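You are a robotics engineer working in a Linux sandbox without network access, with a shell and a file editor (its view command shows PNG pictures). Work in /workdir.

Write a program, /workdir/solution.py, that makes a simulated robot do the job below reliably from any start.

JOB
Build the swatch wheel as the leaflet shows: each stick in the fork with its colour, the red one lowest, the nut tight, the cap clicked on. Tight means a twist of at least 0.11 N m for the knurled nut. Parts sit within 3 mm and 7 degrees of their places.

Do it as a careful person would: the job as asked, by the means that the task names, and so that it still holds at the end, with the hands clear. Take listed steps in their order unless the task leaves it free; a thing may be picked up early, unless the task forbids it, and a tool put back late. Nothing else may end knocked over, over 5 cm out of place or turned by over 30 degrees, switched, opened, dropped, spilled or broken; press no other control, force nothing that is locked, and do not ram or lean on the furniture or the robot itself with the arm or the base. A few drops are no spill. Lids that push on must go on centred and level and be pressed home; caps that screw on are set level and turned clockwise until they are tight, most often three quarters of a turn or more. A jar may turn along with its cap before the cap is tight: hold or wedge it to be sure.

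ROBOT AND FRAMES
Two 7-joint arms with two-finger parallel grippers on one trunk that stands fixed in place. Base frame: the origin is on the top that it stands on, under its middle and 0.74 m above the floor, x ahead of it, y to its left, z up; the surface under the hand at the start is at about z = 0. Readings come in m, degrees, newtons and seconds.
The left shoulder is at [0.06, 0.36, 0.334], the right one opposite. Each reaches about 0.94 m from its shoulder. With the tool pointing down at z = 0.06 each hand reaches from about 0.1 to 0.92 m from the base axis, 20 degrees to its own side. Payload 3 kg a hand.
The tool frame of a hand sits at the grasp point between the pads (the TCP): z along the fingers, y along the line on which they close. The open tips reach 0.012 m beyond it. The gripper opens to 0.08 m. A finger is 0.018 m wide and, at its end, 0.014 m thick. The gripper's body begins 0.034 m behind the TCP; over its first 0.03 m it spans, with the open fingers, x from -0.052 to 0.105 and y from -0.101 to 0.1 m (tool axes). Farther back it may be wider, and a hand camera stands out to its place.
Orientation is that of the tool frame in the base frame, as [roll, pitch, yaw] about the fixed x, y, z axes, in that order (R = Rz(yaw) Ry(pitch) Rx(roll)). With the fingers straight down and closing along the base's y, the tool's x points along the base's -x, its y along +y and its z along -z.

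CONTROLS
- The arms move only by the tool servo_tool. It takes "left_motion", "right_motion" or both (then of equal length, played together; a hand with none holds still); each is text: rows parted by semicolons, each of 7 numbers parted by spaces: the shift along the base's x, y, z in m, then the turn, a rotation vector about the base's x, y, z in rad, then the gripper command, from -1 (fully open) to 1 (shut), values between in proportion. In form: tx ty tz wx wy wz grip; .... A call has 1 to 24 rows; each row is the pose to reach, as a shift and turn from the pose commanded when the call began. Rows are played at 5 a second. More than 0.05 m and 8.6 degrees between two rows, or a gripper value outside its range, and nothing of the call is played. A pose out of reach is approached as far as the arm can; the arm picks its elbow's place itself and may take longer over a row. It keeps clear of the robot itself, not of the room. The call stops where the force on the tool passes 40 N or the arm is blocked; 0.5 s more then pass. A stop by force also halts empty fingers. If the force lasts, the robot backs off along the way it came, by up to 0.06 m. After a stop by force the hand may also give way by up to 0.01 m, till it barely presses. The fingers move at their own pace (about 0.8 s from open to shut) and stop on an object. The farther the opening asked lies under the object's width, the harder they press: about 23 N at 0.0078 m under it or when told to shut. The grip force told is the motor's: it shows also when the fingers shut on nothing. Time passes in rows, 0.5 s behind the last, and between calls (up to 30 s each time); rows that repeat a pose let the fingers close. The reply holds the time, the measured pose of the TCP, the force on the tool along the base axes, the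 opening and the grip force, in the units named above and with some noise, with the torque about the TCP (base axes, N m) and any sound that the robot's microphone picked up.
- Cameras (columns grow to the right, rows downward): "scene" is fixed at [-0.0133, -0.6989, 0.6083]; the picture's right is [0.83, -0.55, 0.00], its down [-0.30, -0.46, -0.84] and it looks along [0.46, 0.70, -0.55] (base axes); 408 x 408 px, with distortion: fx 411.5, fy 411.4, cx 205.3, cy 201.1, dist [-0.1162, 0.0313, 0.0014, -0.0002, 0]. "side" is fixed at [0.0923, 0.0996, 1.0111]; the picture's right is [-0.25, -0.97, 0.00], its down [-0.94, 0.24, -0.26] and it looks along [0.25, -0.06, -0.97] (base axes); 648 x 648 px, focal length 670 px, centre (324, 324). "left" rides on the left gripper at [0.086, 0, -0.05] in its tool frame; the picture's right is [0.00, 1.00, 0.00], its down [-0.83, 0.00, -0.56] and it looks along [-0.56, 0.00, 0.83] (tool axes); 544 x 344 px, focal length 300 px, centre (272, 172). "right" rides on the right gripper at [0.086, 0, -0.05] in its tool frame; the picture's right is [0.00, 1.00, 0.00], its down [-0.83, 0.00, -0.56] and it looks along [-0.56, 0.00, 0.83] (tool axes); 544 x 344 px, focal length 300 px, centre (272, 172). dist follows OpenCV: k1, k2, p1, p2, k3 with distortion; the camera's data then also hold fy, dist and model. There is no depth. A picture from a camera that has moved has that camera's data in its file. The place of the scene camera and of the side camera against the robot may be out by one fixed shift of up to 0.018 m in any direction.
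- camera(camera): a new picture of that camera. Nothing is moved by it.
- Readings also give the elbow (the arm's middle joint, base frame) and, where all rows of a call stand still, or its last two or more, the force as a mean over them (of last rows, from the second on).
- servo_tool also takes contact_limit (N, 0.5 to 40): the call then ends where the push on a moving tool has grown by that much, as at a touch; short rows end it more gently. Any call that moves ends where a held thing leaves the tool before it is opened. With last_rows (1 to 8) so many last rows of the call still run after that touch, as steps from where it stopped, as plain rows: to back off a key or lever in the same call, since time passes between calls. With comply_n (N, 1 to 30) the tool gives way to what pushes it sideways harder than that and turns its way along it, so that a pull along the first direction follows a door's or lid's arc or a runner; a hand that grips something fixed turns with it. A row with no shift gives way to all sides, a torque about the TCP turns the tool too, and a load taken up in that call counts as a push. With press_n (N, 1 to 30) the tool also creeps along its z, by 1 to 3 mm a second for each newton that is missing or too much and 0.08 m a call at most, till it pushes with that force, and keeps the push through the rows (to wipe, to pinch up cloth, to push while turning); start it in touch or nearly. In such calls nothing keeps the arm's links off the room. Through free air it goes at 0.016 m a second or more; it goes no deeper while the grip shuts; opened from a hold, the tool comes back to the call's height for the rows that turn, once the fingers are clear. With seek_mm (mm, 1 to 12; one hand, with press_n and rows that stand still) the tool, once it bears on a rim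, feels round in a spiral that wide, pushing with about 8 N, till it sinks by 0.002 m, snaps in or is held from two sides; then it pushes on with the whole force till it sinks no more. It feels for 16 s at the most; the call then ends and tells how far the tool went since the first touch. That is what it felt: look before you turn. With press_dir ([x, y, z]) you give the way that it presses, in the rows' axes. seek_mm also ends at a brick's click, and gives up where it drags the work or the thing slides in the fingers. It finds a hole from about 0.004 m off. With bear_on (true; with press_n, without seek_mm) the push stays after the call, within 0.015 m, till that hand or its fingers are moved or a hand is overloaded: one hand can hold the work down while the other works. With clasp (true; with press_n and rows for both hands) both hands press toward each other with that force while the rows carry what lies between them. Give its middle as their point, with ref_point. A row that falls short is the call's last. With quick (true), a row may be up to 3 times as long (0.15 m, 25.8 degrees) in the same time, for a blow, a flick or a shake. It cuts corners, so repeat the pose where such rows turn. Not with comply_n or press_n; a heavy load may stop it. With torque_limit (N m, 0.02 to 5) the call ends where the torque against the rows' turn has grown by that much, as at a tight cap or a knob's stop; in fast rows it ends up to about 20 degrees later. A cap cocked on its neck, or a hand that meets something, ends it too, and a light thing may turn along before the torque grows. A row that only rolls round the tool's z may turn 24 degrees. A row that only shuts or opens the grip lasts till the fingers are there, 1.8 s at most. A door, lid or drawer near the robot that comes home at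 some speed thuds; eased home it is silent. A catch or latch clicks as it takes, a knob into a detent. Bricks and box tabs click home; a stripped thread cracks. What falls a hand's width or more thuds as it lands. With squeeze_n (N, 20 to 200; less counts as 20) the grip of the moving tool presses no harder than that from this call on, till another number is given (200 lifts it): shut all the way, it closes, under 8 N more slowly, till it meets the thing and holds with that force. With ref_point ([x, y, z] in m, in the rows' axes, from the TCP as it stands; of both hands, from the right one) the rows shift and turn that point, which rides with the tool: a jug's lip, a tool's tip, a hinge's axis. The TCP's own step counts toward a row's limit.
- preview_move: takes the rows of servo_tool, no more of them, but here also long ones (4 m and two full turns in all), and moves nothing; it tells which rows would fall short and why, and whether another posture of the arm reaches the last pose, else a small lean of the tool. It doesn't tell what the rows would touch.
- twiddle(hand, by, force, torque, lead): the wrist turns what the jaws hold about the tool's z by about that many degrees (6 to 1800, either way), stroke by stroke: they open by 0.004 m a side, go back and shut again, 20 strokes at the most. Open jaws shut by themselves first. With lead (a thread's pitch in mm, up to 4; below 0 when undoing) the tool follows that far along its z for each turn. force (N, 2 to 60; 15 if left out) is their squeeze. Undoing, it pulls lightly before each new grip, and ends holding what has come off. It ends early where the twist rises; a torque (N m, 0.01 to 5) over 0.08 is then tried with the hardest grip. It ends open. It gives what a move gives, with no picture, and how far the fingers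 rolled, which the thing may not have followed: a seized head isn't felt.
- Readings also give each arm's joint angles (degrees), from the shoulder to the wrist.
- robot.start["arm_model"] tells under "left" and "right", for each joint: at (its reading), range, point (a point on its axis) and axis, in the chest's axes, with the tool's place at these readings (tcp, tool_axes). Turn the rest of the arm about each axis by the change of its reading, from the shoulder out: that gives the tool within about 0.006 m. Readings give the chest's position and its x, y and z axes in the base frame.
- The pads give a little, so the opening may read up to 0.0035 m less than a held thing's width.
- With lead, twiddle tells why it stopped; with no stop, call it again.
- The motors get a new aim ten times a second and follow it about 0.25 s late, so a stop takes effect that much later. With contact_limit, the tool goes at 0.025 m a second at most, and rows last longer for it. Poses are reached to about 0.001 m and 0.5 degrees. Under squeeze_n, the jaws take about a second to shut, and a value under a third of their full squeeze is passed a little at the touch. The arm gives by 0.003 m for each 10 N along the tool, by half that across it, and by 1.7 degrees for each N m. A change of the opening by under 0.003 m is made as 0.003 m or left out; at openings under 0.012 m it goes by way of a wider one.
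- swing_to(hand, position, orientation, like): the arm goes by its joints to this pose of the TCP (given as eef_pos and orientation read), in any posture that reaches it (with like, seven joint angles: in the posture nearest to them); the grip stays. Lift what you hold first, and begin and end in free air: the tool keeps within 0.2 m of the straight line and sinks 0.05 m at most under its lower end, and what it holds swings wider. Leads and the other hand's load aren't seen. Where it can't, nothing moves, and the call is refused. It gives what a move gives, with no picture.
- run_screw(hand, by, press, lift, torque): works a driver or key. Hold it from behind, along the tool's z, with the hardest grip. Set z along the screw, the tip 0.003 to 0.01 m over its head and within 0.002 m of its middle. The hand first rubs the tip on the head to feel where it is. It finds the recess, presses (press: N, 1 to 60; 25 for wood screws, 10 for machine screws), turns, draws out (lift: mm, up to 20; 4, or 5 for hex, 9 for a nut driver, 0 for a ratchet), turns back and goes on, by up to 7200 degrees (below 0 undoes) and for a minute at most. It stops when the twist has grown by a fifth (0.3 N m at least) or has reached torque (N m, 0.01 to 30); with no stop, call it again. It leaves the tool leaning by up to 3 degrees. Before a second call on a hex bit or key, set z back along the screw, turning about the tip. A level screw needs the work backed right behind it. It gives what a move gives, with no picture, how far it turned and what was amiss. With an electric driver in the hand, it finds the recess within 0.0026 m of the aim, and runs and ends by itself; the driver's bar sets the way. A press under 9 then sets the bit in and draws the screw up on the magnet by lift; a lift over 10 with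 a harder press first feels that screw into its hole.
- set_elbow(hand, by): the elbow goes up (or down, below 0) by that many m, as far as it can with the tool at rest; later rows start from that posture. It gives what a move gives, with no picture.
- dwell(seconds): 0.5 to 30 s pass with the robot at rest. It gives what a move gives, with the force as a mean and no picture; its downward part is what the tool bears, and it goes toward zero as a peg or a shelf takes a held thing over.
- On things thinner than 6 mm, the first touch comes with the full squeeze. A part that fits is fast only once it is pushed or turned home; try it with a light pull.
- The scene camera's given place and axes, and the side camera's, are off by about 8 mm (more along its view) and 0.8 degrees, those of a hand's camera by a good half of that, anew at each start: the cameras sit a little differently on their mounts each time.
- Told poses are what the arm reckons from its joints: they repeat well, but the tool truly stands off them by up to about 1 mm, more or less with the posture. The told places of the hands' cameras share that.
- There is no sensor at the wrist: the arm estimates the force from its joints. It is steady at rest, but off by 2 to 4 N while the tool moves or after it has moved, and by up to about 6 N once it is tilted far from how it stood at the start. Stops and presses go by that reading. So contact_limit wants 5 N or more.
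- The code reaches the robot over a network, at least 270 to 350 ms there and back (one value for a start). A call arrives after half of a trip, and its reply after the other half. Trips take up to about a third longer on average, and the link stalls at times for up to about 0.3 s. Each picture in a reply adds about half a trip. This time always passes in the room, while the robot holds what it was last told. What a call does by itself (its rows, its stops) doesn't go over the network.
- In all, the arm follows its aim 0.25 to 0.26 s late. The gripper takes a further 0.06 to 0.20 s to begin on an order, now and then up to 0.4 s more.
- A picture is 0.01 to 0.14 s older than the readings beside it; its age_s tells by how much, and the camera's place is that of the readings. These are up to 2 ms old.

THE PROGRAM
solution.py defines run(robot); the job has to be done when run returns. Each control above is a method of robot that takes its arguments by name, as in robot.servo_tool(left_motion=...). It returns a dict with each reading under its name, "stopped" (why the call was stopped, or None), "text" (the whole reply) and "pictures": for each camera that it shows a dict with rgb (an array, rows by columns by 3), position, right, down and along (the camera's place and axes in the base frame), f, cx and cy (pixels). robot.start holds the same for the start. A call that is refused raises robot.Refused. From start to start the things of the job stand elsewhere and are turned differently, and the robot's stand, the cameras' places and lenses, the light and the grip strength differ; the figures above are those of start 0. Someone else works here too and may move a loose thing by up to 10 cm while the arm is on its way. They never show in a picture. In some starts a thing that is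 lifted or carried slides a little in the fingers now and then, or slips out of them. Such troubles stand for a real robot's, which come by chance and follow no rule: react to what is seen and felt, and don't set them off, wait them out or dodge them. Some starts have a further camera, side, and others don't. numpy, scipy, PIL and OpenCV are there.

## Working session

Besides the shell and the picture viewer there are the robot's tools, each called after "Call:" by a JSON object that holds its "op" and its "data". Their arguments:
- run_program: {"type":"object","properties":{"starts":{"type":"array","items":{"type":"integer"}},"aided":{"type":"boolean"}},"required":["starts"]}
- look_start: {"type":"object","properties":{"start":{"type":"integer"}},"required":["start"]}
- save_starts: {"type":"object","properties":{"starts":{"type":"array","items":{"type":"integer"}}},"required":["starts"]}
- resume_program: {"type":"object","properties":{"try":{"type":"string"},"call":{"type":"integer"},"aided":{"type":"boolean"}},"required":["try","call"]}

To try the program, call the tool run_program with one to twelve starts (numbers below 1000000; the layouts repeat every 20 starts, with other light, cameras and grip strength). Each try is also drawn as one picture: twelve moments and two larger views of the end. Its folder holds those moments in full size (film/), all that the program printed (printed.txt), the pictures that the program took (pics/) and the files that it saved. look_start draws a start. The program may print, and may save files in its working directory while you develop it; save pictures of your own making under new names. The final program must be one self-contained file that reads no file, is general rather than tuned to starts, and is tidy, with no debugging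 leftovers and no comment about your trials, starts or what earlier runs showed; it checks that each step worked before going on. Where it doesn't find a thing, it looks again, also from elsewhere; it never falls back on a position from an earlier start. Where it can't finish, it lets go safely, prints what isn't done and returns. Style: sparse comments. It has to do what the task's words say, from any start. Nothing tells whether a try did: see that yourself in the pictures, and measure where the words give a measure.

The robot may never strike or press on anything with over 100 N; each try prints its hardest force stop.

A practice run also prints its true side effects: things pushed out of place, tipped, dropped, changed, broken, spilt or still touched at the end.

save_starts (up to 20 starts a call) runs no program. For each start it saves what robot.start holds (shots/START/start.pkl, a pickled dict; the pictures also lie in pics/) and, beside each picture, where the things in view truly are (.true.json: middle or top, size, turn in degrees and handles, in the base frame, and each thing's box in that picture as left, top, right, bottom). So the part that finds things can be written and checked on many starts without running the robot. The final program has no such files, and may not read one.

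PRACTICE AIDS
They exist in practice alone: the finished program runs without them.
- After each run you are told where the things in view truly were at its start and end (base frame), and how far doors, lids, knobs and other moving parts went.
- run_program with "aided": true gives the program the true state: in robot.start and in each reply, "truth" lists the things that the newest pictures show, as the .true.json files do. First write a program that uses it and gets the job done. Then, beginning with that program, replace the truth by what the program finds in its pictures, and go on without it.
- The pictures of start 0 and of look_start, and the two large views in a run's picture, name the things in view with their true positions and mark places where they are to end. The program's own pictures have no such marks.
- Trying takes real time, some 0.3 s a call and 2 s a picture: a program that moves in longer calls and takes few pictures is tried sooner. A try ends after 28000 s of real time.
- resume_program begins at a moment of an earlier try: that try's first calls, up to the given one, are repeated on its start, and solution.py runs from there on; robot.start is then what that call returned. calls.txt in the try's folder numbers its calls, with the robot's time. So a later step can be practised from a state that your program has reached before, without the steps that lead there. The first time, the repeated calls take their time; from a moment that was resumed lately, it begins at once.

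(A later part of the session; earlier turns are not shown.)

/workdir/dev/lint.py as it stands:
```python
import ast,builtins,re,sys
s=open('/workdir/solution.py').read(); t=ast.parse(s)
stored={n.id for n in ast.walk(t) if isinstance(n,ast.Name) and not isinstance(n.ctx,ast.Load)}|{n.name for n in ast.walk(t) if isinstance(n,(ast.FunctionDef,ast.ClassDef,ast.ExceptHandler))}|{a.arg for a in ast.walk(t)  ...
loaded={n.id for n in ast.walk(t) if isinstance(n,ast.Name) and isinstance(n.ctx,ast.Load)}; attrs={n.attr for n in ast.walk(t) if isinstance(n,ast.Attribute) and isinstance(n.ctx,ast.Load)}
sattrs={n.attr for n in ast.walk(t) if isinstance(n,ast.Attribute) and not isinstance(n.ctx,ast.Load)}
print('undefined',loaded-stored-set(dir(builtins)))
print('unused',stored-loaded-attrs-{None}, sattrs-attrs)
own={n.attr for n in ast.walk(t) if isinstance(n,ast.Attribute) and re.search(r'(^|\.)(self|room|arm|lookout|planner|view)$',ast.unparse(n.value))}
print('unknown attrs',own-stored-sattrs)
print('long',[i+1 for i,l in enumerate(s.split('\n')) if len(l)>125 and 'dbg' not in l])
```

Call:
{"op": "run_program", "data": {"starts": [334,335,336,337], "aided": true}}

```text
start 334: the program ran to its end; ended at 2003 s after 905 calls; force stops 0; side effects: none; picture: runs/075_start334/film.png
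truly, at the start (base frame, m): hub collar middle [0.177, 0.19, 0.006], turned 117.0 degrees; red display stick middle [0.319, 0.455, 0.018], turned 35.0 degrees; orange display stick middle [0.413, -0.014, 0.018], turned -7.0 degrees; yellow display stick middle [0.265, 0.534, 0.018], turned 35.0 degrees; green display stick middle [0.355, 0.403, 0.018], turned 35.0 degrees; teal display stick middle [0.405, -0.078, 0.018], turned -7.0 degrees; blue display stick middle [0.301, 0.482, 0.018], turned 35.0 degrees; purple display stick middle [0.417, 0.017, 0.018], turned -7.0 degrees; pink display stick middle [0.398, -0.141, 0.018], turned -7.0 degrees; white display stick middle [0.337, 0.429, 0.018], turned 35.0 degrees; beige display stick middle [0.409, -0.046, 0.018], turned -7.0 degrees; brown display stick middle [0.283, 0.508, 0.018], turned 35.0 degrees; grey display stick middle [0.374, 0.376, 0.018], turned 35.0 degrees; black display stick middle [0.402, -0.11, 0.018], turned -7.0 degrees; hub washer middle [0.56, 0.516, 0.004], turned 162.0 degrees; knurled nut middle [0.156, -0.162, 0.006], turned -172.0 degrees
truly, at the end (base frame, m): hub collar middle [0.369, 0.148, 0.018], turned 8.0 degrees; red display stick middle [0.314, 0.148, 0.026], turned -179.0 degrees; orange display stick middle [0.32, 0.174, 0.028], turned 153.0 degrees; yellow display stick middle [0.338, 0.195, 0.03], turned 125.0 degrees; green display stick middle [0.362, 0.204, 0.032], turned 98.0 degrees; teal display stick middle [0.389, 0.201, 0.034], turned 69.0 degrees; blue display stick middle [0.411, 0.186, 0.037], turned 41.0 degrees; purple display stick middle [0.423, 0.162, 0.039], turned 14.0 degrees; pink display stick middle [0.423, 0.136, 0.041], turned -14.0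 degrees; white display stick middle [0.411, 0.112, 0.043], turned -42.0 degrees; beige display stick middle [0.39, 0.097, 0.045], turned -68.0 degrees; brown display stick middle [0.364, 0.094, 0.047], turned -96.0 degrees; grey display stick middle [0.339, 0.103, 0.049], turned -123.0 degrees; black display stick middle [0.321, 0.123, 0.051], turned -152.0 degrees; hub washer middle [0.369, 0.149, 0.053], turned 102.0 degrees; knurled nut middle [0.369, 0.149, 0.066], turned -117.0 degrees
Setback notin
D2 black [r108 k12.0 z27 t23] F notin [r56 k12.0 z51 t0] OK
 stopped = self.move(T, **options)
  File "solution.py", line 1019, in move
    stopped = self.read(self.robot.servo_tool(**{self.side + '_motion': motion}, **options))['stopped']
                        ~~~~~~~~~~~~~~~~~~~~~^^^^^^^^^^^^^^^^^^^^^^^^^^^^^^^^^^^^^^^^^^^^^^
  File "solution.py", line 2542, in call
    if time.time() - T0 > globals().get('WALL', 2400) or len(LOG['calls']) > globals().get('CALLS', 2500): raise TimeoutError('wall')
                                                                                                           ^^^^^^^^^^^^^^^^^^^^^^^^^^
TimeoutError: wall

calls 905 views 216 cpu 343 wall 2463

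start 335: the program ran to its end; ended at 1874 s after 830 calls; force stops 0; side effects: none; picture: runs/075_start335/film.png
truly, at the start (base frame, m): hub collar middle [0.512, 0.17, 0.006], turned -112.0 degrees; red display stick middle [0.34, 0.116, 0.018], turned 2.0 degrees; orange display stick middle [0.372, -0.324, 0.018], turned -10.0 degrees; yellow display stick middle [0.336, 0.212, 0.018], turned 2.0 degrees; green display stick middle [0.343, 0.052, 0.018], turned 2.0 degrees; teal display stick middle [0.361, -0.387, 0.018], turned -10.0 degrees; blue display stick middle [0.338, 0.148, 0.018], turned 2.0 degrees; purple display stick middle [0.378, -0.293, 0.018], turned -10.0 degrees; pink display stick middle [0.35, -0.45, 0.018], turned -10.0 degrees; white display stick middle [0.341, 0.084, 0.018], turned 2.0 degrees; beige display stick middle [0.367, -0.356, 0.018], turned -10.0 degrees; brown display stick middle [0.337, 0.18, 0.018], turned 2.0 degrees; grey display stick middle [0.344, 0.02, 0.018], turned 2.0 degrees; black display stick middle [0.355, -0.419, 0.018], turned -10.0 degrees; hub washer middle [0.567, 0.156, 0.004], turned 84.0 degrees; knurled nut middle [0.177, -0.177, 0.006], turned 136.0 degrees
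truly, at the end (base frame, m): hub collar middle [0.37, -0.149, 0.018], turned -14.0 degrees; red display stick middle [0.314, -0.149, 0.026], turned -179.0 degrees; orange display stick middle [0.32, -0.123, 0.028], turned 153.0 degrees; yellow display stick middle [0.339, -0.102, 0.03], turned 125.0 degrees; green display stick middle [0.364, -0.093, 0.032], turned 97.0 degrees; teal display stick middle [0.39, -0.097, 0.034], turned 69.0 degrees; blue display stick middle [0.412, -0.112, 0.037], turned 42.0 degrees; purple display stick middle [0.424, -0.135, 0.039], turned 14.0 degrees; pink display stick middle [0.424, -0.162, 0.041], turned -14.0 degrees; white display stick middle [0.411, -0.185, 0.043], turned -42.0 degrees; beige display stick middle [0.389, -0.2, 0.045], turned -69.0 degrees; brown display stick middle [0.363, -0.203, 0.047], turned -97.0 degrees; grey display stick middle [0.339, -0.194, 0.049], turned -124.0 degrees; black display stick middle [0.321, -0.174, 0.051], turned -153.0 degrees; hub washer middle [0.37, -0.148, 0.053], turned -176.0 degrees; knurled nut middle [0.37, -0.149, 0.065], turned 97.0 degrees
Setback notin
Setback notin
Setback notin
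      ~~~~~~~~~~~~~~~~~~~^^^^^^^^^^^^^^^^^^^^^^^^^^^^^^^^^^^^^^^^^^^^
                                            orientation=angles.tolist(), like=joints.tolist()))['stopped']
                                            ^^^^^^^^^^^^^^^^^^^^^^^^^^^^^^^^^^^^^^^^^^^^^^^^^^
  File "solution.py", line 2542, in call
    if time.time() - T0 > globals().get('WALL', 2400) or len(LOG['calls']) > globals().get('CALLS', 2500): raise TimeoutError('wall')
                                                                                                           ^^^^^^^^^^^^^^^^^^^^^^^^^^
TimeoutError: wall

calls 830 views 200 cpu 291 wall 2401

start 336: the program ran to its end; ended at 1954 s after 946 calls; force stops 0; side effects: none; picture: runs/075_start336/film.png
truly, at the start (base frame, m): hub collar middle [0.197, -0.184, 0.006], turned -78.0 degrees; red display stick middle [0.362, 0.09, 0.018], turned 8.0 degrees; orange display stick middle [0.327, -0.396, 0.018], turned -9.0 degrees; yellow display stick middle [0.348, 0.185, 0.018], turned 8.0 degrees; green display stick middle [0.371, 0.026, 0.018], turned 8.0 degrees; teal display stick middle [0.317, -0.459, 0.018], turned -9.0 degrees; blue display stick middle [0.357, 0.121, 0.018], turned 8.0 degrees; purple display stick middle [0.332, -0.365, 0.018], turned -9.0 degrees; pink display stick middle [0.307, -0.522, 0.018], turned -9.0 degrees; white display stick middle [0.366, 0.058, 0.018], turned 8.0 degrees; beige display stick middle [0.322, -0.428, 0.018], turned -9.0 degrees; brown display stick middle [0.353, 0.153, 0.018], turned 8.0 degrees; grey display stick middle [0.375, -0.005, 0.018], turned 8.0 degrees; black display stick middle [0.312, -0.491, 0.018], turned -9.0 degrees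; hub washer middle [0.205, 0.009, 0.004], turned 102.0 degrees; knurled nut middle [0.184, -0.132, 0.006], turned 153.0 degrees
truly, at the end (base frame, m): hub collar middle [0.368, -0.149, 0.018], turned -172.0 degrees; red display stick middle [0.313, -0.15, 0.026], turned 180.0 degrees; orange display stick middle [0.319, -0.124, 0.028], turned 152.0 degrees; yellow display stick middle [0.338, -0.104, 0.03], turned 124.0 degrees; green display stick middle [0.361, -0.095, 0.032], turned 97.0 degrees; teal display stick middle [0.388, -0.098, 0.034], turned 69.0 degrees; blue display stick middle [0.41, -0.113, 0.036], turned 42.0 degrees; purple display stick middle [0.422, -0.136, 0.039], turned 14.0 degrees; pink display stick middle [0.422, -0.163, 0.041], turned -14.0 degrees; white display stick middle [0.41, -0.186, 0.043], turned -42.0 degrees; beige display stick middle [0.388, -0.201, 0.045], turned -69.0 degrees; brown display stick middle [0.362, -0.205, 0.047], turned -96.0 degrees; grey display stick middle [0.337, -0.195, 0.049], turned -125.0 degrees; black display stick middle [0.32, -0.176, 0.051], turned -152.0 degrees; hub washer middle [0.369, -0.15, 0.053], turned 114.0 degrees; knurled nut middle [0.369, -0.15, 0.066], turned 18.0 degrees
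Setback notin
D1 black [r99 k10.2 z48 t6] F the black stick does not go on the pin notin [r55 k11.9 z51 t0 err3] OK
 stopped = self.move(T, **options)
  File "solution.py", line 1019, in move
    stopped = self.read(self.robot.servo_tool(**{self.side + '_motion': motion}, **options))['stopped']
                        ~~~~~~~~~~~~~~~~~~~~~^^^^^^^^^^^^^^^^^^^^^^^^^^^^^^^^^^^^^^^^^^^^^^
  File "solution.py", line 2542, in call
    if time.time() - T0 > globals().get('WALL', 2400) or len(LOG['calls']) > globals().get('CALLS', 2500): raise TimeoutError('wall')
                                                                                                           ^^^^^^^^^^^^^^^^^^^^^^^^^^
TimeoutError: wall

calls 946 views 235 cpu 318 wall 2450

start 337: the program ran to its end; ended at 1730 s after 806 calls; force stops 0; side effects: none; picture: runs/075_start337/film.png
truly, at the start (base frame, m): hub collar middle [0.488, 0.177, 0.006], turned 62.0 degrees; red display stick middle [0.339, 0.343, 0.018], turned -8.0 degrees; orange display stick middle [0.397, -0.174, 0.018], turned -1.0 degrees; yellow display stick middle [0.352, 0.438, 0.018], turned -8.0 degrees; green display stick middle [0.33, 0.279, 0.018], turned -8.0 degrees; teal display stick middle [0.395, -0.238, 0.018], turned -1.0 degrees; blue display stick middle [0.344, 0.375, 0.018], turned -8.0 degrees; purple display stick middle [0.397, -0.142, 0.018], turned -1.0 degrees; pink display stick middle [0.394, -0.302, 0.018], turned -1.0 degrees; white display stick middle [0.335, 0.311, 0.018], turned -8.0 degrees; beige display stick middle [0.396, -0.206, 0.018], turned -1.0 degrees; brown display stick middle [0.348, 0.406, 0.018], turned -8.0 degrees; grey display stick middle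 [0.326, 0.248, 0.018], turned -8.0 degrees; black display stick middle [0.395, -0.27, 0.018], turned -1.0 degrees; hub washer middle [0.231, 0.345, 0.004], turned 154.0 degrees; knurled nut middle [0.084, -0.189, 0.006], turned 47.0 degrees
truly, at the end (base frame, m): hub collar middle [0.369, 0.05, 0.018], turned 68.0 degrees; red display stick middle [0.314, 0.05, 0.026], turned 180.0 degrees; orange display stick middle [0.321, 0.076, 0.028], turned 153.0 degrees; yellow display stick middle [0.339, 0.096, 0.03], turned 124.0 degrees; green display stick middle [0.363, 0.106, 0.032], turned 97.0 degrees; teal display stick middle [0.389, 0.102, 0.034], turned 70.0 degrees; blue display stick middle [0.412, 0.087, 0.037], turned 41.0 degrees; purple display stick middle [0.423, 0.063, 0.039], turned 14.0 degrees; pink display stick middle [0.423, 0.037, 0.041], turned -14.0 degrees; white display stick middle [0.412, 0.014, 0.043], turned -42.0 degrees; beige display stick middle [0.389, -0.002, 0.045], turned -69.0 degrees; brown display stick middle [0.363, -0.005, 0.047], turned -97.0 degrees; grey display stick middle [0.339, 0.005, 0.049], turned -125.0 degrees; black display stick middle [0.32, 0.025, 0.051], turned -153.0 degrees; hub washer middle [0.37, 0.051, 0.053], turned 155.0 degrees; knurled nut middle [0.37, 0.05, 0.066], turned 63.0 degrees
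Setback notin
Setback notin
D2 nut [r28 k10.9 z54 t1 err3] F [r189 k1.2 z6 t0] OK
 stopped = self.move(T, **options)
  File "solution.py", line 1019, in move
    stopped = self.read(self.robot.servo_tool(**{self.side + '_motion': motion}, **options))['stopped']
                        ~~~~~~~~~~~~~~~~~~~~~^^^^^^^^^^^^^^^^^^^^^^^^^^^^^^^^^^^^^^^^^^^^^^
  File "solution.py", line 2542, in call
    if time.time() - T0 > globals().get('WALL', 2400) or len(LOG['calls']) > globals().get('CALLS', 2500): raise TimeoutError('wall')
                                                                                                           ^^^^^^^^^^^^^^^^^^^^^^^^^^
TimeoutError: wall

calls 806 views 189 cpu 295 wall 2470
```

```bash
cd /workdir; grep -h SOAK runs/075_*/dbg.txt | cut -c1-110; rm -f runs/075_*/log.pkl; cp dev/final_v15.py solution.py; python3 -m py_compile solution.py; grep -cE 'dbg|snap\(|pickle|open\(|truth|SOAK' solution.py
```

```text
[541] SOAK D1 grey [r92 k3.3 z26 t25] F OK
[676] SOAK D2 black [r108 k12.0 z27 t23] F notin [r56 k12.0 z51 t0] OK
[779] SOAK D3 washer [r84 k5.1 z40 t1] F [r212 k4.4 z4 t0] OK
[848] SOAK D4 nut [r145 k6.3 z6 t0] OK
[639] SOAK D1 nut [r160 k0.7 z6 t0] OK
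[723] SOAK D1 black [r99 k10.2 z48 t6] F the black stick does not go on the pin notin [r55 k11.9 z51 t0 err3] 
[819] SOAK D2 washer [r29 k1.8 z35 t11] F [r198 k1.3 z4 t0] OK
[897] SOAK D3 nut [r253 k12.5 z6 t0] OK
[646] SOAK D1 washer [r126 k1.1 z4 t0] F [r216 k1.0 z4 t0] OK
[753] SOAK D2 nut [r28 k10.9 z54 t1 err3] F [r189 k1.2 z6 t0] OK
0
```

Call:
{"op": "run_program", "data": {"starts": [265,269,270,271,272,273,274,285,286,287,288,289]}}

```text
start 265: the program ran to its end; ended at 1276 s after 604 calls; force stops 0; side effects: none; picture: runs/076_start265/film.png
truly, at the start (base frame, m): hub collar middle [0.46, -0.089, 0.006], turned 56.0 degrees; red display stick middle [0.334, 0.181, 0.018], turned 24.0 degrees; orange display stick middle [0.245, -0.308, 0.018], turned -4.0 degrees; yellow display stick middle [0.295, 0.268, 0.018], turned 24.0 degrees; green display stick middle [0.359, 0.122, 0.018], turned 24.0 degrees; teal display stick middle [0.24, -0.372, 0.018], turned -4.0 degrees; blue display stick middle [0.321, 0.21, 0.018], turned 24.0 degrees; purple display stick middle [0.247, -0.277, 0.018], turned -4.0 degrees; pink display stick middle [0.236, -0.436, 0.018], turned -4.0 degrees; white display stick middle [0.347, 0.151, 0.018], turned 24.0 degrees; beige display stick middle [0.242, -0.34, 0.018], turned -4.0 degrees; brown display stick middle [0.308, 0.239, 0.018], turned 24.0 degrees; grey display stick middle [0.372, 0.093, 0.018], turned 24.0 degrees; black display stick middle [0.238, -0.404, 0.018], turned -4.0 degrees; hub washer middle [0.165, 0.086, 0.004], turned -136.0 degrees; knurled nut middle [0.392, -0.279, 0.006], turned -94.0 degrees
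truly, at the end (base frame, m): hub collar middle [0.318, -0.101, 0.018], turned 56.0 degrees; red display stick middle [0.263, -0.1, 0.026], turned 179.0 degrees; orange display stick middle [0.269, -0.074, 0.028], turned 152.0 degrees; yellow display stick middle [0.287, -0.055, 0.03], turned 124.0 degrees; green display stick middle [0.312, -0.046, 0.032], turned 96.0 degrees; teal display stick middle [0.339, -0.05, 0.034], turned 68.0 degrees; blue display stick middle [0.36, -0.065, 0.036], turned 41.0 degrees; purple display stick middle [0.373, -0.088, 0.039], turned 13.0 degrees; pink display stick middle [0.372, -0.115, 0.041], turned -14.0 degrees; white display stick middle [0.359, -0.139, 0.043], turned -42.0 degrees; beige display stick middle [0.337, -0.153, 0.045], turned -70.0 degrees; brown display stick middle [0.311, -0.157, 0.047], turned -97.0 degrees; grey display stick middle [0.286, -0.147, 0.049], turned -125.0 degrees; black display stick middle [0.269, -0.126, 0.051], turned -153.0 degrees; hub washer middle [0.319, -0.101, 0.053], turned -136.0 degrees; knurled nut middle [0.318, -0.101, 0.065], turned 36.0 degrees
Setback: the grey stick is not in its place
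The swatch wheel is built.

start 269: the program ran to its end; ended at 1226 s after 617 calls; force stops 0; side effects: none; picture: runs/076_start269/film.png
truly, at the start (base frame, m): hub collar middle [0.274, 0.086, 0.006], turned 69.0 degrees; red display stick middle [0.415, 0.181, 0.018], turned 13.0 degrees; orange display stick middle [0.3, -0.264, 0.018], turned -1.0 degrees; yellow display stick middle [0.394, 0.274, 0.018], turned 13.0 degrees; green display stick middle [0.43, 0.118, 0.018], turned 13.0 degrees; teal display stick middle [0.299, -0.328, 0.018], turned -1.0 degrees; blue display stick middle [0.408, 0.212, 0.018], turned 13.0 degrees; purple display stick middle [0.301, -0.232, 0.018], turned -1.0 degrees; pink display stick middle [0.298, -0.392, 0.018], turned -1.0 degrees; white display stick middle [0.422, 0.15, 0.018], turned 13.0 degrees; beige display stick middle [0.3, -0.296, 0.018], turned -1.0 degrees; brown display stick middle [0.401, 0.243, 0.018], turned 13.0 degrees; grey display stick middle [0.437, 0.087, 0.018], turned 13.0 degrees; black display stick middle [0.298, -0.36, 0.018], turned -1.0 degrees; hub washer middle [0.292, 0.195, 0.004], turned -16.0 degrees; knurled nut middle [0.48, -0.27, 0.006], turned 149.0 degrees
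truly, at the end (base frame, m): hub collar middle [0.318, -0.1, 0.018], turned 69.0 degrees; red display stick middle [0.263, -0.101, 0.026], turned -179.0 degrees; orange display stick middle [0.269, -0.075, 0.028], turned 153.0 degrees; yellow display stick middle [0.286, -0.055, 0.03], turned 126.0 degrees; green display stick middle [0.311, -0.045, 0.032], turned 98.0 degrees; teal display stick middle [0.337, -0.048, 0.034], turned 71.0 degrees; blue display stick middle [0.359, -0.063, 0.037], turned 43.0 degrees; purple display stick middle [0.371, -0.085, 0.039], turned 15.0 degrees; pink display stick middle [0.373, -0.112, 0.041], turned -12.0 degrees; white display stick middle [0.361, -0.136, 0.043], turned -40.0 degrees; beige display stick middle [0.339, -0.151, 0.045], turned -68.0 degrees; brown display stick middle [0.313, -0.155, 0.047], turned -96.0 degrees; grey display stick middle [0.288, -0.146, 0.049], turned -123.0 degrees; black display stick middle [0.27, -0.127, 0.051], turned -151.0 degrees; hub washer middle [0.318, -0.1, 0.053], turned -16.0 degrees; knurled nut middle [0.318, -0.1, 0.065], turned -119.0 degrees
The swatch wheel is built.

start 270: the program ran to its end; ended at 1316 s after 633 calls; force stops 0; side effects: none; picture: runs/076_start270/film.png
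truly, at the start (base frame, m): hub collar middle [0.241, 0.186, 0.006], turned 142.0 degrees; red display stick middle [0.354, 0.212, 0.018], turned -14.0 degrees; orange display stick middle [0.296, -0.264, 0.018], turned 30.0 degrees; yellow display stick middle [0.377, 0.305, 0.018], turned -14.0 degrees; green display stick middle [0.339, 0.15, 0.018], turned -14.0 degrees; teal display stick middle [0.328, -0.32, 0.018], turned 30.0 degrees; blue display stick middle [0.362, 0.243, 0.018], turned -14.0 degrees; purple display stick middle [0.28, -0.237, 0.018], turned 30.0 degrees; pink display stick middle [0.36, -0.375, 0.018], turned 30.0 degrees; white display stick middle [0.347, 0.181, 0.018], turned -14.0 degrees; beige display stick middle [0.312, -0.292, 0.018], turned 30.0 degrees; brown display stick middle [0.37, 0.274, 0.018], turned -14.0 degrees; grey display stick middle [0.332, 0.119, 0.018], turned -14.0 degrees; black display stick middle [0.344, -0.348, 0.018], turned 30.0 degrees; hub washer middle [0.235, 0.011, 0.004], turned 159.0 degrees; knurled nut middle [0.494, -0.105, 0.006], turned 2.0 degrees
truly, at the end (base frame, m): hub collar middle [0.369, -0.05, 0.018], turned 42.0 degrees; red display stick middle [0.313, -0.05, 0.026], turned 180.0 degrees; orange display stick middle [0.319, -0.025, 0.028], turned 153.0 degrees; yellow display stick middle [0.337, -0.004, 0.03], turned 125.0 degrees; green display stick middle [0.362, 0.005, 0.032], turned 97.0 degrees; teal display stick middle [0.388, 0.002, 0.034], turned 70.0 degrees; blue display stick middle [0.41, -0.013, 0.037], turned 42.0 degrees; purple display stick middle [0.423, -0.037, 0.039], turned 14.0 degrees; pink display stick middle [0.423, -0.064, 0.041],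 turned -14.0 degrees; white display stick middle [0.41, -0.086, 0.043], turned -41.0 degrees; beige display stick middle [0.389, -0.102, 0.045], turned -69.0 degrees; brown display stick middle [0.362, -0.106, 0.047], turned -97.0 degrees; grey display stick middle [0.337, -0.097, 0.049], turned -124.0 degrees; black display stick middle [0.32, -0.076, 0.051], turned -152.0 degrees; hub washer middle [0.369, -0.05, 0.053], turned 160.0 degrees; knurled nut middle [0.369, -0.05, 0.065], turned 94.0 degrees
The swatch wheel is built.

start 271: the program ran to its end; ended at 1384 s after 671 calls; force stops 0; side effects: none; picture: runs/076_start271/film.png
truly, at the start (base frame, m): hub collar middle [0.292, 0.125, 0.006], turned 82.0 degrees; red display stick middle [0.451, 0.225, 0.018], turned -24.0 degrees; orange display stick middle [0.357, -0.288, 0.018], turned 8.0 degrees; yellow display stick middle [0.49, 0.313, 0.018], turned -24.0 degrees; green display stick middle [0.425, 0.167, 0.018], turned -24.0 degrees; teal display stick middle [0.365, -0.352, 0.018], turned 8.0 degrees; blue display stick middle [0.464, 0.254, 0.018], turned -24.0 degrees; purple display stick middle [0.352, -0.257, 0.018], turned 8.0 degrees; pink display stick middle [0.374, -0.415, 0.018], turned 8.0 degrees; white display stick middle [0.438, 0.196, 0.018], turned -24.0 degrees; beige display stick middle [0.361, -0.32, 0.018], turned 8.0 degrees; brown display stick middle [0.477, 0.283, 0.018], turned -24.0 degrees; grey display stick middle [0.412, 0.137, 0.018], turned -24.0 degrees; black display stick middle [0.369, -0.384, 0.018], turned 8.0 degrees; hub washer middle [0.108, 0.091, 0.004], turned 2.0 degrees; knurled nut middle [0.121, -0.155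, 0.006], turned 16.0 degrees
truly, at the end (base frame, m): hub collar middle [0.37, -0.05, 0.018], turned 78.0 degrees; red display stick middle [0.314, -0.05, 0.026], turned 180.0 degrees; orange display stick middle [0.321, -0.024, 0.028], turned 152.0 degrees; yellow display stick middle [0.338, -0.004, 0.03], turned 125.0 degrees; green display stick middle [0.364, 0.005, 0.032], turned 97.0 degrees; teal display stick middle [0.39, 0.002, 0.034], turned 69.0 degrees; blue display stick middle [0.412, -0.013, 0.037], turned 41.0 degrees; purple display stick middle [0.424, -0.036, 0.039], turned 14.0 degrees; pink display stick middle [0.424, -0.063, 0.041], turned -14.0 degrees; white display stick middle [0.411, -0.086, 0.043], turned -42.0 degrees; beige display stick middle [0.39, -0.101, 0.045], turned -69.0 degrees; brown display stick middle [0.363, -0.104, 0.047], turned -97.0 degrees; grey display stick middle [0.338, -0.095, 0.049], turned -125.0 degrees; black display stick middle [0.321, -0.075, 0.051], turned -152.0 degrees; hub washer middle [0.37, -0.049, 0.053], turned 2.0 degrees; knurled nut middle [0.37, -0.05, 0.065], turned 157.0 degrees
Setback: the right arm cannot swing there: it found no way there; nothing moved
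The swatch wheel is built.

start 272: the program ran to its end; ended at 1280 s after 620 calls; force stops 0; side effects: none; picture: runs/076_start272/film.png
truly, at the start (base frame, m): hub collar middle [0.211, 0.271, 0.006], turned -145.0 degrees; red display stick middle [0.458, 0.296, 0.018], turned -2.0 degrees; orange display stick middle [0.337, -0.181, 0.018], turned -17.0 degrees; yellow display stick middle [0.461, 0.392, 0.018], turned -2.0 degrees; green display stick middle [0.455, 0.232, 0.018], turned -2.0 degrees; teal display stick middle [0.318, -0.242, 0.018], turned -17.0 degrees; blue display stick middle [0.459, 0.328, 0.018], turned -2.0 degrees; purple display stick middle [0.347, -0.15, 0.018], turned -17.0 degrees; pink display stick middle [0.3, -0.303, 0.018], turned -17.0 degrees; white display stick middle [0.456, 0.264, 0.018], turned -2.0 degrees; beige display stick middle [0.328, -0.211, 0.018], turned -17.0 degrees; brown display stick middle [0.46, 0.36, 0.018], turned -2.0 degrees; grey display stick middle [0.454, 0.2, 0.018], turned -2.0 degrees; black display stick middle [0.309, -0.272, 0.018], turned -17.0 degrees; hub washer middle [0.508, 0.067, 0.004], turned -42.0 degrees; knurled nut middle [0.495, -0.012, 0.006], turned 36.0 degrees
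truly, at the end (base frame, m): hub collar middle [0.37, 0.0, 0.018], turned 113.0 degrees; red display stick middle [0.314, 0.0, 0.026], turned 180.0 degrees; orange display stick middle [0.321, 0.026, 0.028], turned 152.0 degrees; yellow display stick middle [0.338, 0.045, 0.03], turned 125.0 degrees; green display stick middle [0.363, 0.056, 0.032], turned 97.0 degrees; teal display stick middle [0.389, 0.052, 0.034], turned 69.0 degrees; blue display stick middle [0.411, 0.037, 0.037], turned 41.0 degrees; purple display stick middle [0.423, 0.013, 0.039], turned 14.0 degrees; pink display stick middle [0.423, -0.013, 0.041], turned -14.0 degrees; white display stick middle [0.411, -0.036, 0.043], turned -41.0 degrees; beige display stick middle [0.39, -0.052, 0.045], turned -69.0 degrees; brown display stick middle [0.363, -0.056, 0.047], turned -97.0 degrees; grey display stick middle [0.339, -0.046, 0.049], turned -124.0 degrees; black display stick middle [0.321, -0.026, 0.051], turned -152.0 degrees; hub washer middle [0.37, 0.0, 0.053], turned -41.0 degrees; knurled nut middle [0.37, 0.0, 0.065], turned 48.0 degrees
The swatch wheel is built.

start 273: the program ran to its end; ended at 1326 s after 620 calls; force stops 0; side effects: none; picture: runs/076_start273/film.png
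truly, at the start (base frame, m): hub collar middle [0.2, -0.036, 0.006], turned -109.0 degrees; red display stick middle [0.285, 0.288, 0.018], turned -7.0 degrees; orange display stick middle [0.371, -0.111, 0.018], turned 5.0 degrees; yellow display stick middle [0.297, 0.384, 0.018], turned -7.0 degrees; green display stick middle [0.278, 0.225, 0.018], turned -7.0 degrees; teal display stick middle [0.376, -0.175, 0.018], turned 5.0 degrees; blue display stick middle [0.289, 0.32, 0.018], turned -7.0 degrees; purple display stick middle [0.368, -0.079, 0.018], turned 5.0 degrees; pink display stick middle [0.382, -0.238, 0.018], turned 5.0 degrees; white display stick middle [0.282, 0.256, 0.018], turned -7.0 degrees; beige display stick middle [0.373, -0.143, 0.018], turned 5.0 degrees; brown display stick middle [0.293, 0.352, 0.018], turned -7.0 degrees; grey display stick middle [0.274, 0.193, 0.018], turned -7.0 degrees; black display stick middle [0.379, -0.207, 0.018], turned 5.0 degrees; hub washer middle [0.157, 0.181, 0.004], turned 23.0 degrees; knurled nut middle [0.208, -0.147, 0.006], turned 174.0 degrees
truly, at the end (base frame, m): hub collar middle [0.319, 0.05, 0.018], turned -123.0 degrees; red display stick middle [0.263, 0.049, 0.026], turned -179.0 degrees; orange display stick middle [0.27, 0.074, 0.028], turned 153.0 degrees; yellow display stick middle [0.287, 0.095, 0.03], turned 126.0 degrees; green display stick middle [0.311, 0.104, 0.032], turned 98.0 degrees; teal display stick middle [0.338, 0.102, 0.034], turned 70.0 degrees; blue display stick middle [0.361, 0.087, 0.037], turned 43.0 degrees; purple display stick middle [0.373, 0.064, 0.039], turned 15.0 degrees; pink display stick middle [0.374, 0.037, 0.041], turned -12.0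 degrees; white display stick middle [0.361, 0.013, 0.043], turned -40.0 degrees; beige display stick middle [0.339, -0.003, 0.045], turned -68.0 degrees; brown display stick middle [0.314, -0.007, 0.047], turned -96.0 degrees; grey display stick middle [0.288, 0.003, 0.049], turned -124.0 degrees; black display stick middle [0.271, 0.023, 0.051], turned -151.0 degrees; hub washer middle [0.319, 0.05, 0.053], turned 157.0 degrees; knurled nut middle [0.319, 0.049, 0.065], turned 157.0 degrees
The swatch wheel is built.

start 274: the program ran to its end; ended at 1260 s after 614 calls; force stops 1, the hardest at 40 N; side effects: none; picture: runs/076_start274/film.png
truly, at the start (base frame, m): hub collar middle [0.177, 0.19, 0.006], turned 117.0 degrees; red display stick middle [0.319, 0.455, 0.018], turned 35.0 degrees; orange display stick middle [0.413, -0.014, 0.018], turned -7.0 degrees; yellow display stick middle [0.265, 0.534, 0.018], turned 35.0 degrees; green display stick middle [0.355, 0.403, 0.018], turned 35.0 degrees; teal display stick middle [0.405, -0.078, 0.018], turned -7.0 degrees; blue display stick middle [0.301, 0.482, 0.018], turned 35.0 degrees; purple display stick middle [0.417, 0.017, 0.018], turned -7.0 degrees; pink display stick middle [0.398, -0.141, 0.018], turned -7.0 degrees; white display stick middle [0.337, 0.429, 0.018], turned 35.0 degrees; beige display stick middle [0.409, -0.046, 0.018], turned -7.0 degrees; brown display stick middle [0.283, 0.508, 0.018], turned 35.0 degrees; grey display stick middle [0.374, 0.376, 0.018], turned 35.0 degrees; black display stick middle [0.402, -0.11, 0.018], turned -7.0 degrees; hub washer middle [0.56, 0.516, 0.004], turned 162.0 degrees; knurled nut middle [0.156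, -0.162, 0.006], turned -172.0 degrees
truly, at the end (base frame, m): hub collar middle [0.37, 0.149, 0.018], turned 21.0 degrees; red display stick middle [0.314, 0.148, 0.026], turned -179.0 degrees; orange display stick middle [0.32, 0.174, 0.028], turned 153.0 degrees; yellow display stick middle [0.337, 0.194, 0.03], turned 125.0 degrees; green display stick middle [0.362, 0.204, 0.032], turned 98.0 degrees; teal display stick middle [0.389, 0.2, 0.034], turned 70.0 degrees; blue display stick middle [0.411, 0.186, 0.036], turned 42.0 degrees; purple display stick middle [0.423, 0.162, 0.039], turned 15.0 degrees; pink display stick middle [0.424, 0.135, 0.041], turned -13.0 degrees; white display stick middle [0.412, 0.112, 0.043], turned -41.0 degrees; beige display stick middle [0.39, 0.097, 0.045], turned -68.0 degrees; brown display stick middle [0.364, 0.094, 0.047], turned -96.0 degrees; grey display stick middle [0.338, 0.102, 0.049], turned -124.0 degrees; black display stick middle [0.321, 0.122, 0.051], turned -151.0 degrees; hub washer middle [0.37, 0.149, 0.053], turned 160.0 degrees; knurled nut middle [0.369, 0.149, 0.065], turned -68.0 degrees
The swatch wheel is built.

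start 285: the program ran to its end; ended at 1293 s after 615 calls; force stops 0; side effects: none; picture: runs/076_start285/film.png
truly, at the start (base frame, m): hub collar middle [0.46, -0.089, 0.006], turned 56.0 degrees; red display stick middle [0.334, 0.181, 0.018], turned 24.0 degrees; orange display stick middle [0.245, -0.308, 0.018], turned -4.0 degrees; yellow display stick middle [0.295, 0.269, 0.018], turned 24.0 degrees; green display stick middle [0.359, 0.122, 0.018], turned 24.0 degrees; teal display stick middle [0.24, -0.372, 0.018], turned -4.0 degrees; blue display stick middle [0.321, 0.21, 0.018], turned 24.0 degrees; purple display stick middle [0.247, -0.276, 0.018], turned -4.0 degrees; pink display stick middle [0.236, -0.436, 0.018], turned -4.0 degrees; white display stick middle [0.347, 0.151, 0.018], turned 24.0 degrees; beige display stick middle [0.243, -0.34, 0.018], turned -4.0 degrees; brown display stick middle [0.308, 0.239, 0.018], turned 24.0 degrees; grey display stick middle [0.372, 0.093, 0.018], turned 24.0 degrees; black display stick middle [0.238, -0.404, 0.018], turned -4.0 degrees; hub washer middle [0.165, 0.086, 0.004], turned -136.0 degrees; knurled nut middle [0.392, -0.278, 0.006], turned -94.0 degrees
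truly, at the end (base frame, m): hub collar middle [0.316, -0.101, 0.018], turned 53.0 degrees; red display stick middle [0.261, -0.099, 0.026], turned 179.0 degrees; orange display stick middle [0.268, -0.073, 0.028], turned 151.0 degrees; yellow display stick middle [0.286, -0.054, 0.03], turned 123.0 degrees; green display stick middle [0.311, -0.046, 0.032], turned 95.0 degrees; teal display stick middle [0.337, -0.049, 0.034], turned 68.0 degrees; blue display stick middle [0.359, -0.065, 0.037], turned 40.0 degrees; purple display stick middle [0.371, -0.089, 0.039], turned 13.0 degrees; pink display stick middle [0.37, -0.115, 0.041], turned -15.0 degrees; white display stick middle [0.357, -0.139, 0.043], turned -43.0 degrees; beige display stick middle [0.335, -0.154, 0.045], turned -70.0 degrees; brown display stick middle [0.309, -0.156, 0.047], turned -98.0 degrees; grey display stick middle [0.284, -0.146, 0.049], turned -126.0 degrees; black display stick middle [0.267, -0.125, 0.051], turned -154.0 degrees; hub washer middle [0.316, -0.101, 0.053], turned -136.0 degrees; knurled nut middle [0.316, -0.101, 0.065], turned 35.0 degrees
Setback: the black stick is not in its place
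The swatch wheel is built.

start 286: the program ran to its end; ended at 1202 s after 567 calls; force stops 0; side effects: none; picture: runs/076_start286/film.png
truly, at the start (base frame, m): hub collar middle [0.249, 0.167, 0.006], turned -23.0 degrees; red display stick middle [0.379, 0.124, 0.018], turned -3.0 degrees; orange display stick middle [0.434, -0.329, 0.018], turned -7.0 degrees; yellow display stick middle [0.384, 0.22, 0.018], turned -3.0 degrees; green display stick middle [0.375, 0.06, 0.018], turned -3.0 degrees; teal display stick middle [0.426, -0.392, 0.018], turned -7.0 degrees; blue display stick middle [0.381, 0.156, 0.018], turned -3.0 degrees; purple display stick middle [0.438, -0.297, 0.018], turned -7.0 degrees; pink display stick middle [0.418, -0.456, 0.018], turned -7.0 degrees; white display stick middle [0.377, 0.092, 0.018], turned -3.0 degrees; beige display stick middle [0.43, -0.36, 0.018], turned -7.0 degrees; brown display stick middle [0.382, 0.188, 0.018], turned -3.0 degrees; grey display stick middle [0.373, 0.028, 0.018], turned -3.0 degrees; black display stick middle [0.422, -0.424, 0.018], turned -7.0 degrees; hub washer middle [0.482, 0.081, 0.004], turned 11.0 degrees; knurled nut middle [0.51, -0.184, 0.006], turned 100.0 degrees
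truly, at the end (base frame, m): hub collar middle [0.37, -0.15, 0.018], turned -23.0 degrees; red display stick middle [0.315, -0.15, 0.026], turned 180.0 degrees; orange display stick middle [0.321, -0.124, 0.028], turned 152.0 degrees; yellow display stick middle [0.338, -0.105, 0.03], turned 125.0 degrees; green display stick middle [0.363, -0.095, 0.032], turned 97.0 degrees; teal display stick middle [0.39, -0.098, 0.034], turned 69.0 degrees; blue display stick middle [0.411, -0.113, 0.037], turned 41.0 degrees; purple display stick middle [0.424, -0.137, 0.039], turned 14.0 degrees; pink display stick middle [0.424, -0.163, 0.041], turned -14.0 degrees; white display stick middle [0.412, -0.186, 0.043], turned -41.0 degrees; beige display stick middle [0.39, -0.202, 0.045], turned -69.0 degrees; brown display stick middle [0.363, -0.205, 0.047], turned -97.0 degrees; grey display stick middle [0.339, -0.195, 0.049], turned -124.0 degrees; black display stick middle [0.321, -0.176, 0.051], turned -152.0 degrees; hub washer middle [0.37, -0.15, 0.053], turned -128.0 degrees; knurled nut middle [0.37, -0.15, 0.065], turned -168.0 degrees
The swatch wheel is built.

start 287: the program ran to its end; ended at 1841 s after 836 calls; force stops 0; side effects: none; picture: runs/076_start287/film.png
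truly, at the start (base frame, m): hub collar middle [0.169, 0.027, 0.006], turned 69.0 degrees; red display stick middle [0.326, 0.165, 0.018], turned -16.0 degrees; orange display stick middle [0.338, -0.36, 0.018], turned 4.0 degrees; yellow display stick middle [0.353, 0.257, 0.018], turned -16.0 degrees; green display stick middle [0.308, 0.103, 0.018], turned -16.0 degrees; teal display stick middle [0.342, -0.424, 0.018], turned 4.0 degrees; blue display stick middle [0.335, 0.196, 0.018], turned -16.0 degrees; purple display stick middle [0.336, -0.328, 0.018], turned 4.0 degrees; pink display stick middle [0.347, -0.488, 0.018], turned 4.0 degrees; white display stick middle [0.317, 0.134, 0.018], turned -16.0 degrees; beige display stick middle [0.34, -0.392, 0.018], turned 4.0 degrees; brown display stick middle [0.344, 0.226, 0.018], turned -16.0 degrees; grey display stick middle [0.299, 0.073, 0.018], turned -16.0 degrees; black display stick middle [0.344, -0.456, 0.018], turned 4.0 degrees; hub washer middle [0.112, -0.038, 0.004], turned 21.0 degrees; knurled nut middle [0.137, -0.214, 0.006], turned -65.0 degrees
truly, at the end (base frame, m): hub collar middle [0.32, -0.148, 0.018], turned -90.0 degrees; red display stick middle [0.264, -0.148, 0.026], turned -180.0 degrees; orange display stick middle [0.27, -0.122, 0.028], turned 153.0 degrees; yellow display stick middle [0.288, -0.103, 0.03], turned 125.0 degrees; green display stick middle [0.313, -0.093, 0.032], turned 97.0 degrees; teal display stick middle [0.34, -0.096, 0.034], turned 69.0 degrees; blue display stick middle [0.361, -0.111, 0.037], turned 42.0 degrees; purple display stick middle [0.374, -0.135, 0.039], turned 13.0 degrees; pink display stick middle [0.374, -0.161, 0.041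], turned -14.0 degrees; white display stick middle [0.361, -0.185, 0.043], turned -41.0 degrees; beige display stick middle [0.339, -0.2, 0.045], turned -69.0 degrees; brown display stick middle [0.313, -0.203, 0.047], turned -97.0 degrees; grey display stick middle [0.288, -0.194, 0.049], turned -124.0 degrees; black display stick middle [0.27, -0.174, 0.051], turned -152.0 degrees; hub washer middle [0.32, -0.148, 0.053], turned 176.0 degrees; knurled nut middle [0.32, -0.148, 0.065], turned -35.0 degrees
Setback: the right arm was stopped on its way: stopped (right hand): the held thing left the tool; the commanded pose is now the measured one
Setback: the left arm was stopped on its way: stopped (left hand): the held thing left the tool; the commanded pose is now the measured one
Setback: the nut slipped out of the fingers
The swatch wheel is built.

start 288: the program ran to its end; ended at 1507 s after 685 calls; force stops 0; side effects: none; picture: runs/076_start288/film.png
truly, at the start (base frame, m): hub collar middle [0.171, 0.263, 0.006], turned -121.0 degrees; red display stick middle [0.336, 0.183, 0.018], turned 14.0 degrees; orange display stick middle [0.441, -0.264, 0.018], turned 29.0 degrees; yellow display stick middle [0.314, 0.276, 0.018], turned 14.0 degrees; green display stick middle [0.352, 0.121, 0.018], turned 14.0 degrees; teal display stick middle [0.473, -0.32, 0.018], turned 29.0 degrees; blue display stick middle [0.329, 0.214, 0.018], turned 14.0 degrees; purple display stick middle [0.426, -0.236, 0.018], turned 29.0 degrees; pink display stick middle [0.504, -0.376, 0.018], turned 29.0 degrees; white display stick middle [0.344, 0.152, 0.018], turned 14.0 degrees; beige display stick middle [0.457, -0.292, 0.018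], turned 29.0 degrees; brown display stick middle [0.321, 0.245, 0.018], turned 14.0 degrees; grey display stick middle [0.359, 0.09, 0.018], turned 14.0 degrees; black display stick middle [0.488, -0.348, 0.018], turned 29.0 degrees; hub washer middle [0.455, 0.395, 0.004], turned -67.0 degrees; knurled nut middle [0.12, -0.241, 0.006], turned 142.0 degrees
truly, at the end (base frame, m): hub collar middle [0.37, -0.05, 0.018], turned -56.0 degrees; red display stick middle [0.314, -0.05, 0.026], turned 180.0 degrees; orange display stick middle [0.321, -0.024, 0.028], turned 152.0 degrees; yellow display stick middle [0.338, -0.004, 0.03], turned 125.0 degrees; green display stick middle [0.363, 0.005, 0.032], turned 97.0 degrees; teal display stick middle [0.389, 0.002, 0.034], turned 69.0 degrees; blue display stick middle [0.411, -0.013, 0.037], turned 42.0 degrees; purple display stick middle [0.423, -0.037, 0.039], turned 14.0 degrees; pink display stick middle [0.423, -0.063, 0.041], turned -14.0 degrees; white display stick middle [0.411, -0.087, 0.043], turned -41.0 degrees; beige display stick middle [0.39, -0.102, 0.045], turned -69.0 degrees; brown display stick middle [0.363, -0.106, 0.047], turned -97.0 degrees; grey display stick middle [0.338, -0.096, 0.049], turned -124.0 degrees; black display stick middle [0.321, -0.076, 0.051], turned -152.0 degrees; hub washer middle [0.37, -0.05, 0.053], turned -68.0 degrees; knurled nut middle [0.37, -0.05, 0.065], turned 54.0 degrees
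Setback: the collar is not where it was
The swatch wheel is built.

start 289: the program ran to its end; ended at 1451 s after 709 calls; force stops 0; side effects: none; picture: runs/076_start289/film.png
truly, at the start (base frame, m): hub collar middle [0.274, 0.086, 0.006], turned 69.0 degrees; red display stick middle [0.415, 0.181, 0.018], turned 13.0 degrees; orange display stick middle [0.3, -0.264, 0.018], turned -1.0 degrees; yellow display stick middle [0.394, 0.274, 0.018], turned 13.0 degrees; green display stick middle [0.43, 0.118, 0.018], turned 13.0 degrees; teal display stick middle [0.299, -0.328, 0.018], turned -1.0 degrees; blue display stick middle [0.408, 0.212, 0.018], turned 13.0 degrees; purple display stick middle [0.301, -0.232, 0.018], turned -1.0 degrees; pink display stick middle [0.298, -0.392, 0.018], turned -1.0 degrees; white display stick middle [0.422, 0.15, 0.018], turned 13.0 degrees; beige display stick middle [0.3, -0.296, 0.018], turned -1.0 degrees; brown display stick middle [0.401, 0.243, 0.018], turned 13.0 degrees; grey display stick middle [0.437, 0.087, 0.018], turned 13.0 degrees; black display stick middle [0.298, -0.36, 0.018], turned -1.0 degrees; hub washer middle [0.292, 0.195, 0.004], turned -16.0 degrees; knurled nut middle [0.48, -0.27, 0.006], turned 149.0 degrees
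truly, at the end (base frame, m): hub collar middle [0.32, -0.1, 0.018], turned 68.0 degrees; red display stick middle [0.264, -0.101, 0.026], turned -180.0 degrees; orange display stick middle [0.271, -0.075, 0.028], turned 152.0 degrees; yellow display stick middle [0.288, -0.054, 0.03], turned 125.0 degrees; green display stick middle [0.313, -0.045, 0.032], turned 97.0 degrees; teal display stick middle [0.339, -0.048, 0.034], turned 69.0 degrees; blue display stick middle [0.361, -0.064, 0.036], turned 41.0 degrees; purple display stick middle [0.374, -0.087, 0.039], turned 14.0 degrees; pink display stick middle [0.374, -0.114, 0.041], turned -14.0 degrees; white display stick middle [0.361, -0.137, 0.043], turned -42.0 degrees; beige display stick middle [0.34, -0.152, 0.045], turned -69.0 degrees; brown display stick middle [0.313, -0.155, 0.047], turned -97.0 degrees; grey display stick middle [0.288, -0.146, 0.049], turned -125.0 degrees; black display stick middle [0.27, -0.126, 0.051], turned -152.0 degrees; hub washer middle [0.32, -0.1, 0.053], turned 145.0 degrees; knurled nut middle [0.32, -0.1, 0.065], turned -120.0 degrees
Setback: the cap slipped out of the fingers
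Setback: the right hand did not get through: stopped in row 2 (right hand): the held thing left the tool; the commanded pose is now the measured one
The swatch wheel is built.
```

```bash
cd /workdir; cmp solution.py runs/076_start289/solution.py && cmp solution.py dev/final_v15.py && echo "same file"; python3 dev/lint.py; cd dev; OMP_NUM_THREADS=1 timeout 550 python3 endcheck.py 076
```

```text
same file
undefined set()
unused {'_', '__init__'} set()
unknown attrs set()
long []
265 cap underside mm before/after ['74.2(0.91,0.97)', '72.7(0.90,0.96)'] twiddles 19
269 cap underside mm before/after ['74.1(0.96,0.97)', '72.7(0.96,0.98)'] twiddles 20
270 cap underside mm before/after ['73.8(0.91,0.97)', '72.6(0.96,0.97)'] twiddles 19
271 cap underside mm before/after ['73.6(0.96,0.95)', '72.6(0.85,0.98)'] twiddles 17
272 cap underside mm before/after ['74.0(0.86,0.97)', '72.6(0.85,0.96)'] twiddles 19
273 cap underside mm before/after ['74.1(0.85,0.97)', '72.7(0.85,0.98)'] twiddles 18
274 cap underside mm before/after ['73.6(0.82,0.97)', '72.8(0.90,0.97)'] twiddles 19
285 cap underside mm before/after ['73.9(0.95,0.96)', '72.8(0.96,1.00)'] twiddles 20
286 cap underside mm before/after ['74.1(0.94,0.97)', '72.7(0.88,0.97)'] twiddles 19
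287 cap underside mm before/after ['74.0(0.95,0.96)', '72.7(0.97,0.96)'] twiddles 19
288 cap underside mm before/after ['73.9(0.90,0.98)', '72.9(0.91,0.99)'] twiddles 19
289 cap underside mm before/after ['74.2(0.97,0.98)', '72.8(0.97,0.99)'] twiddles 18
```

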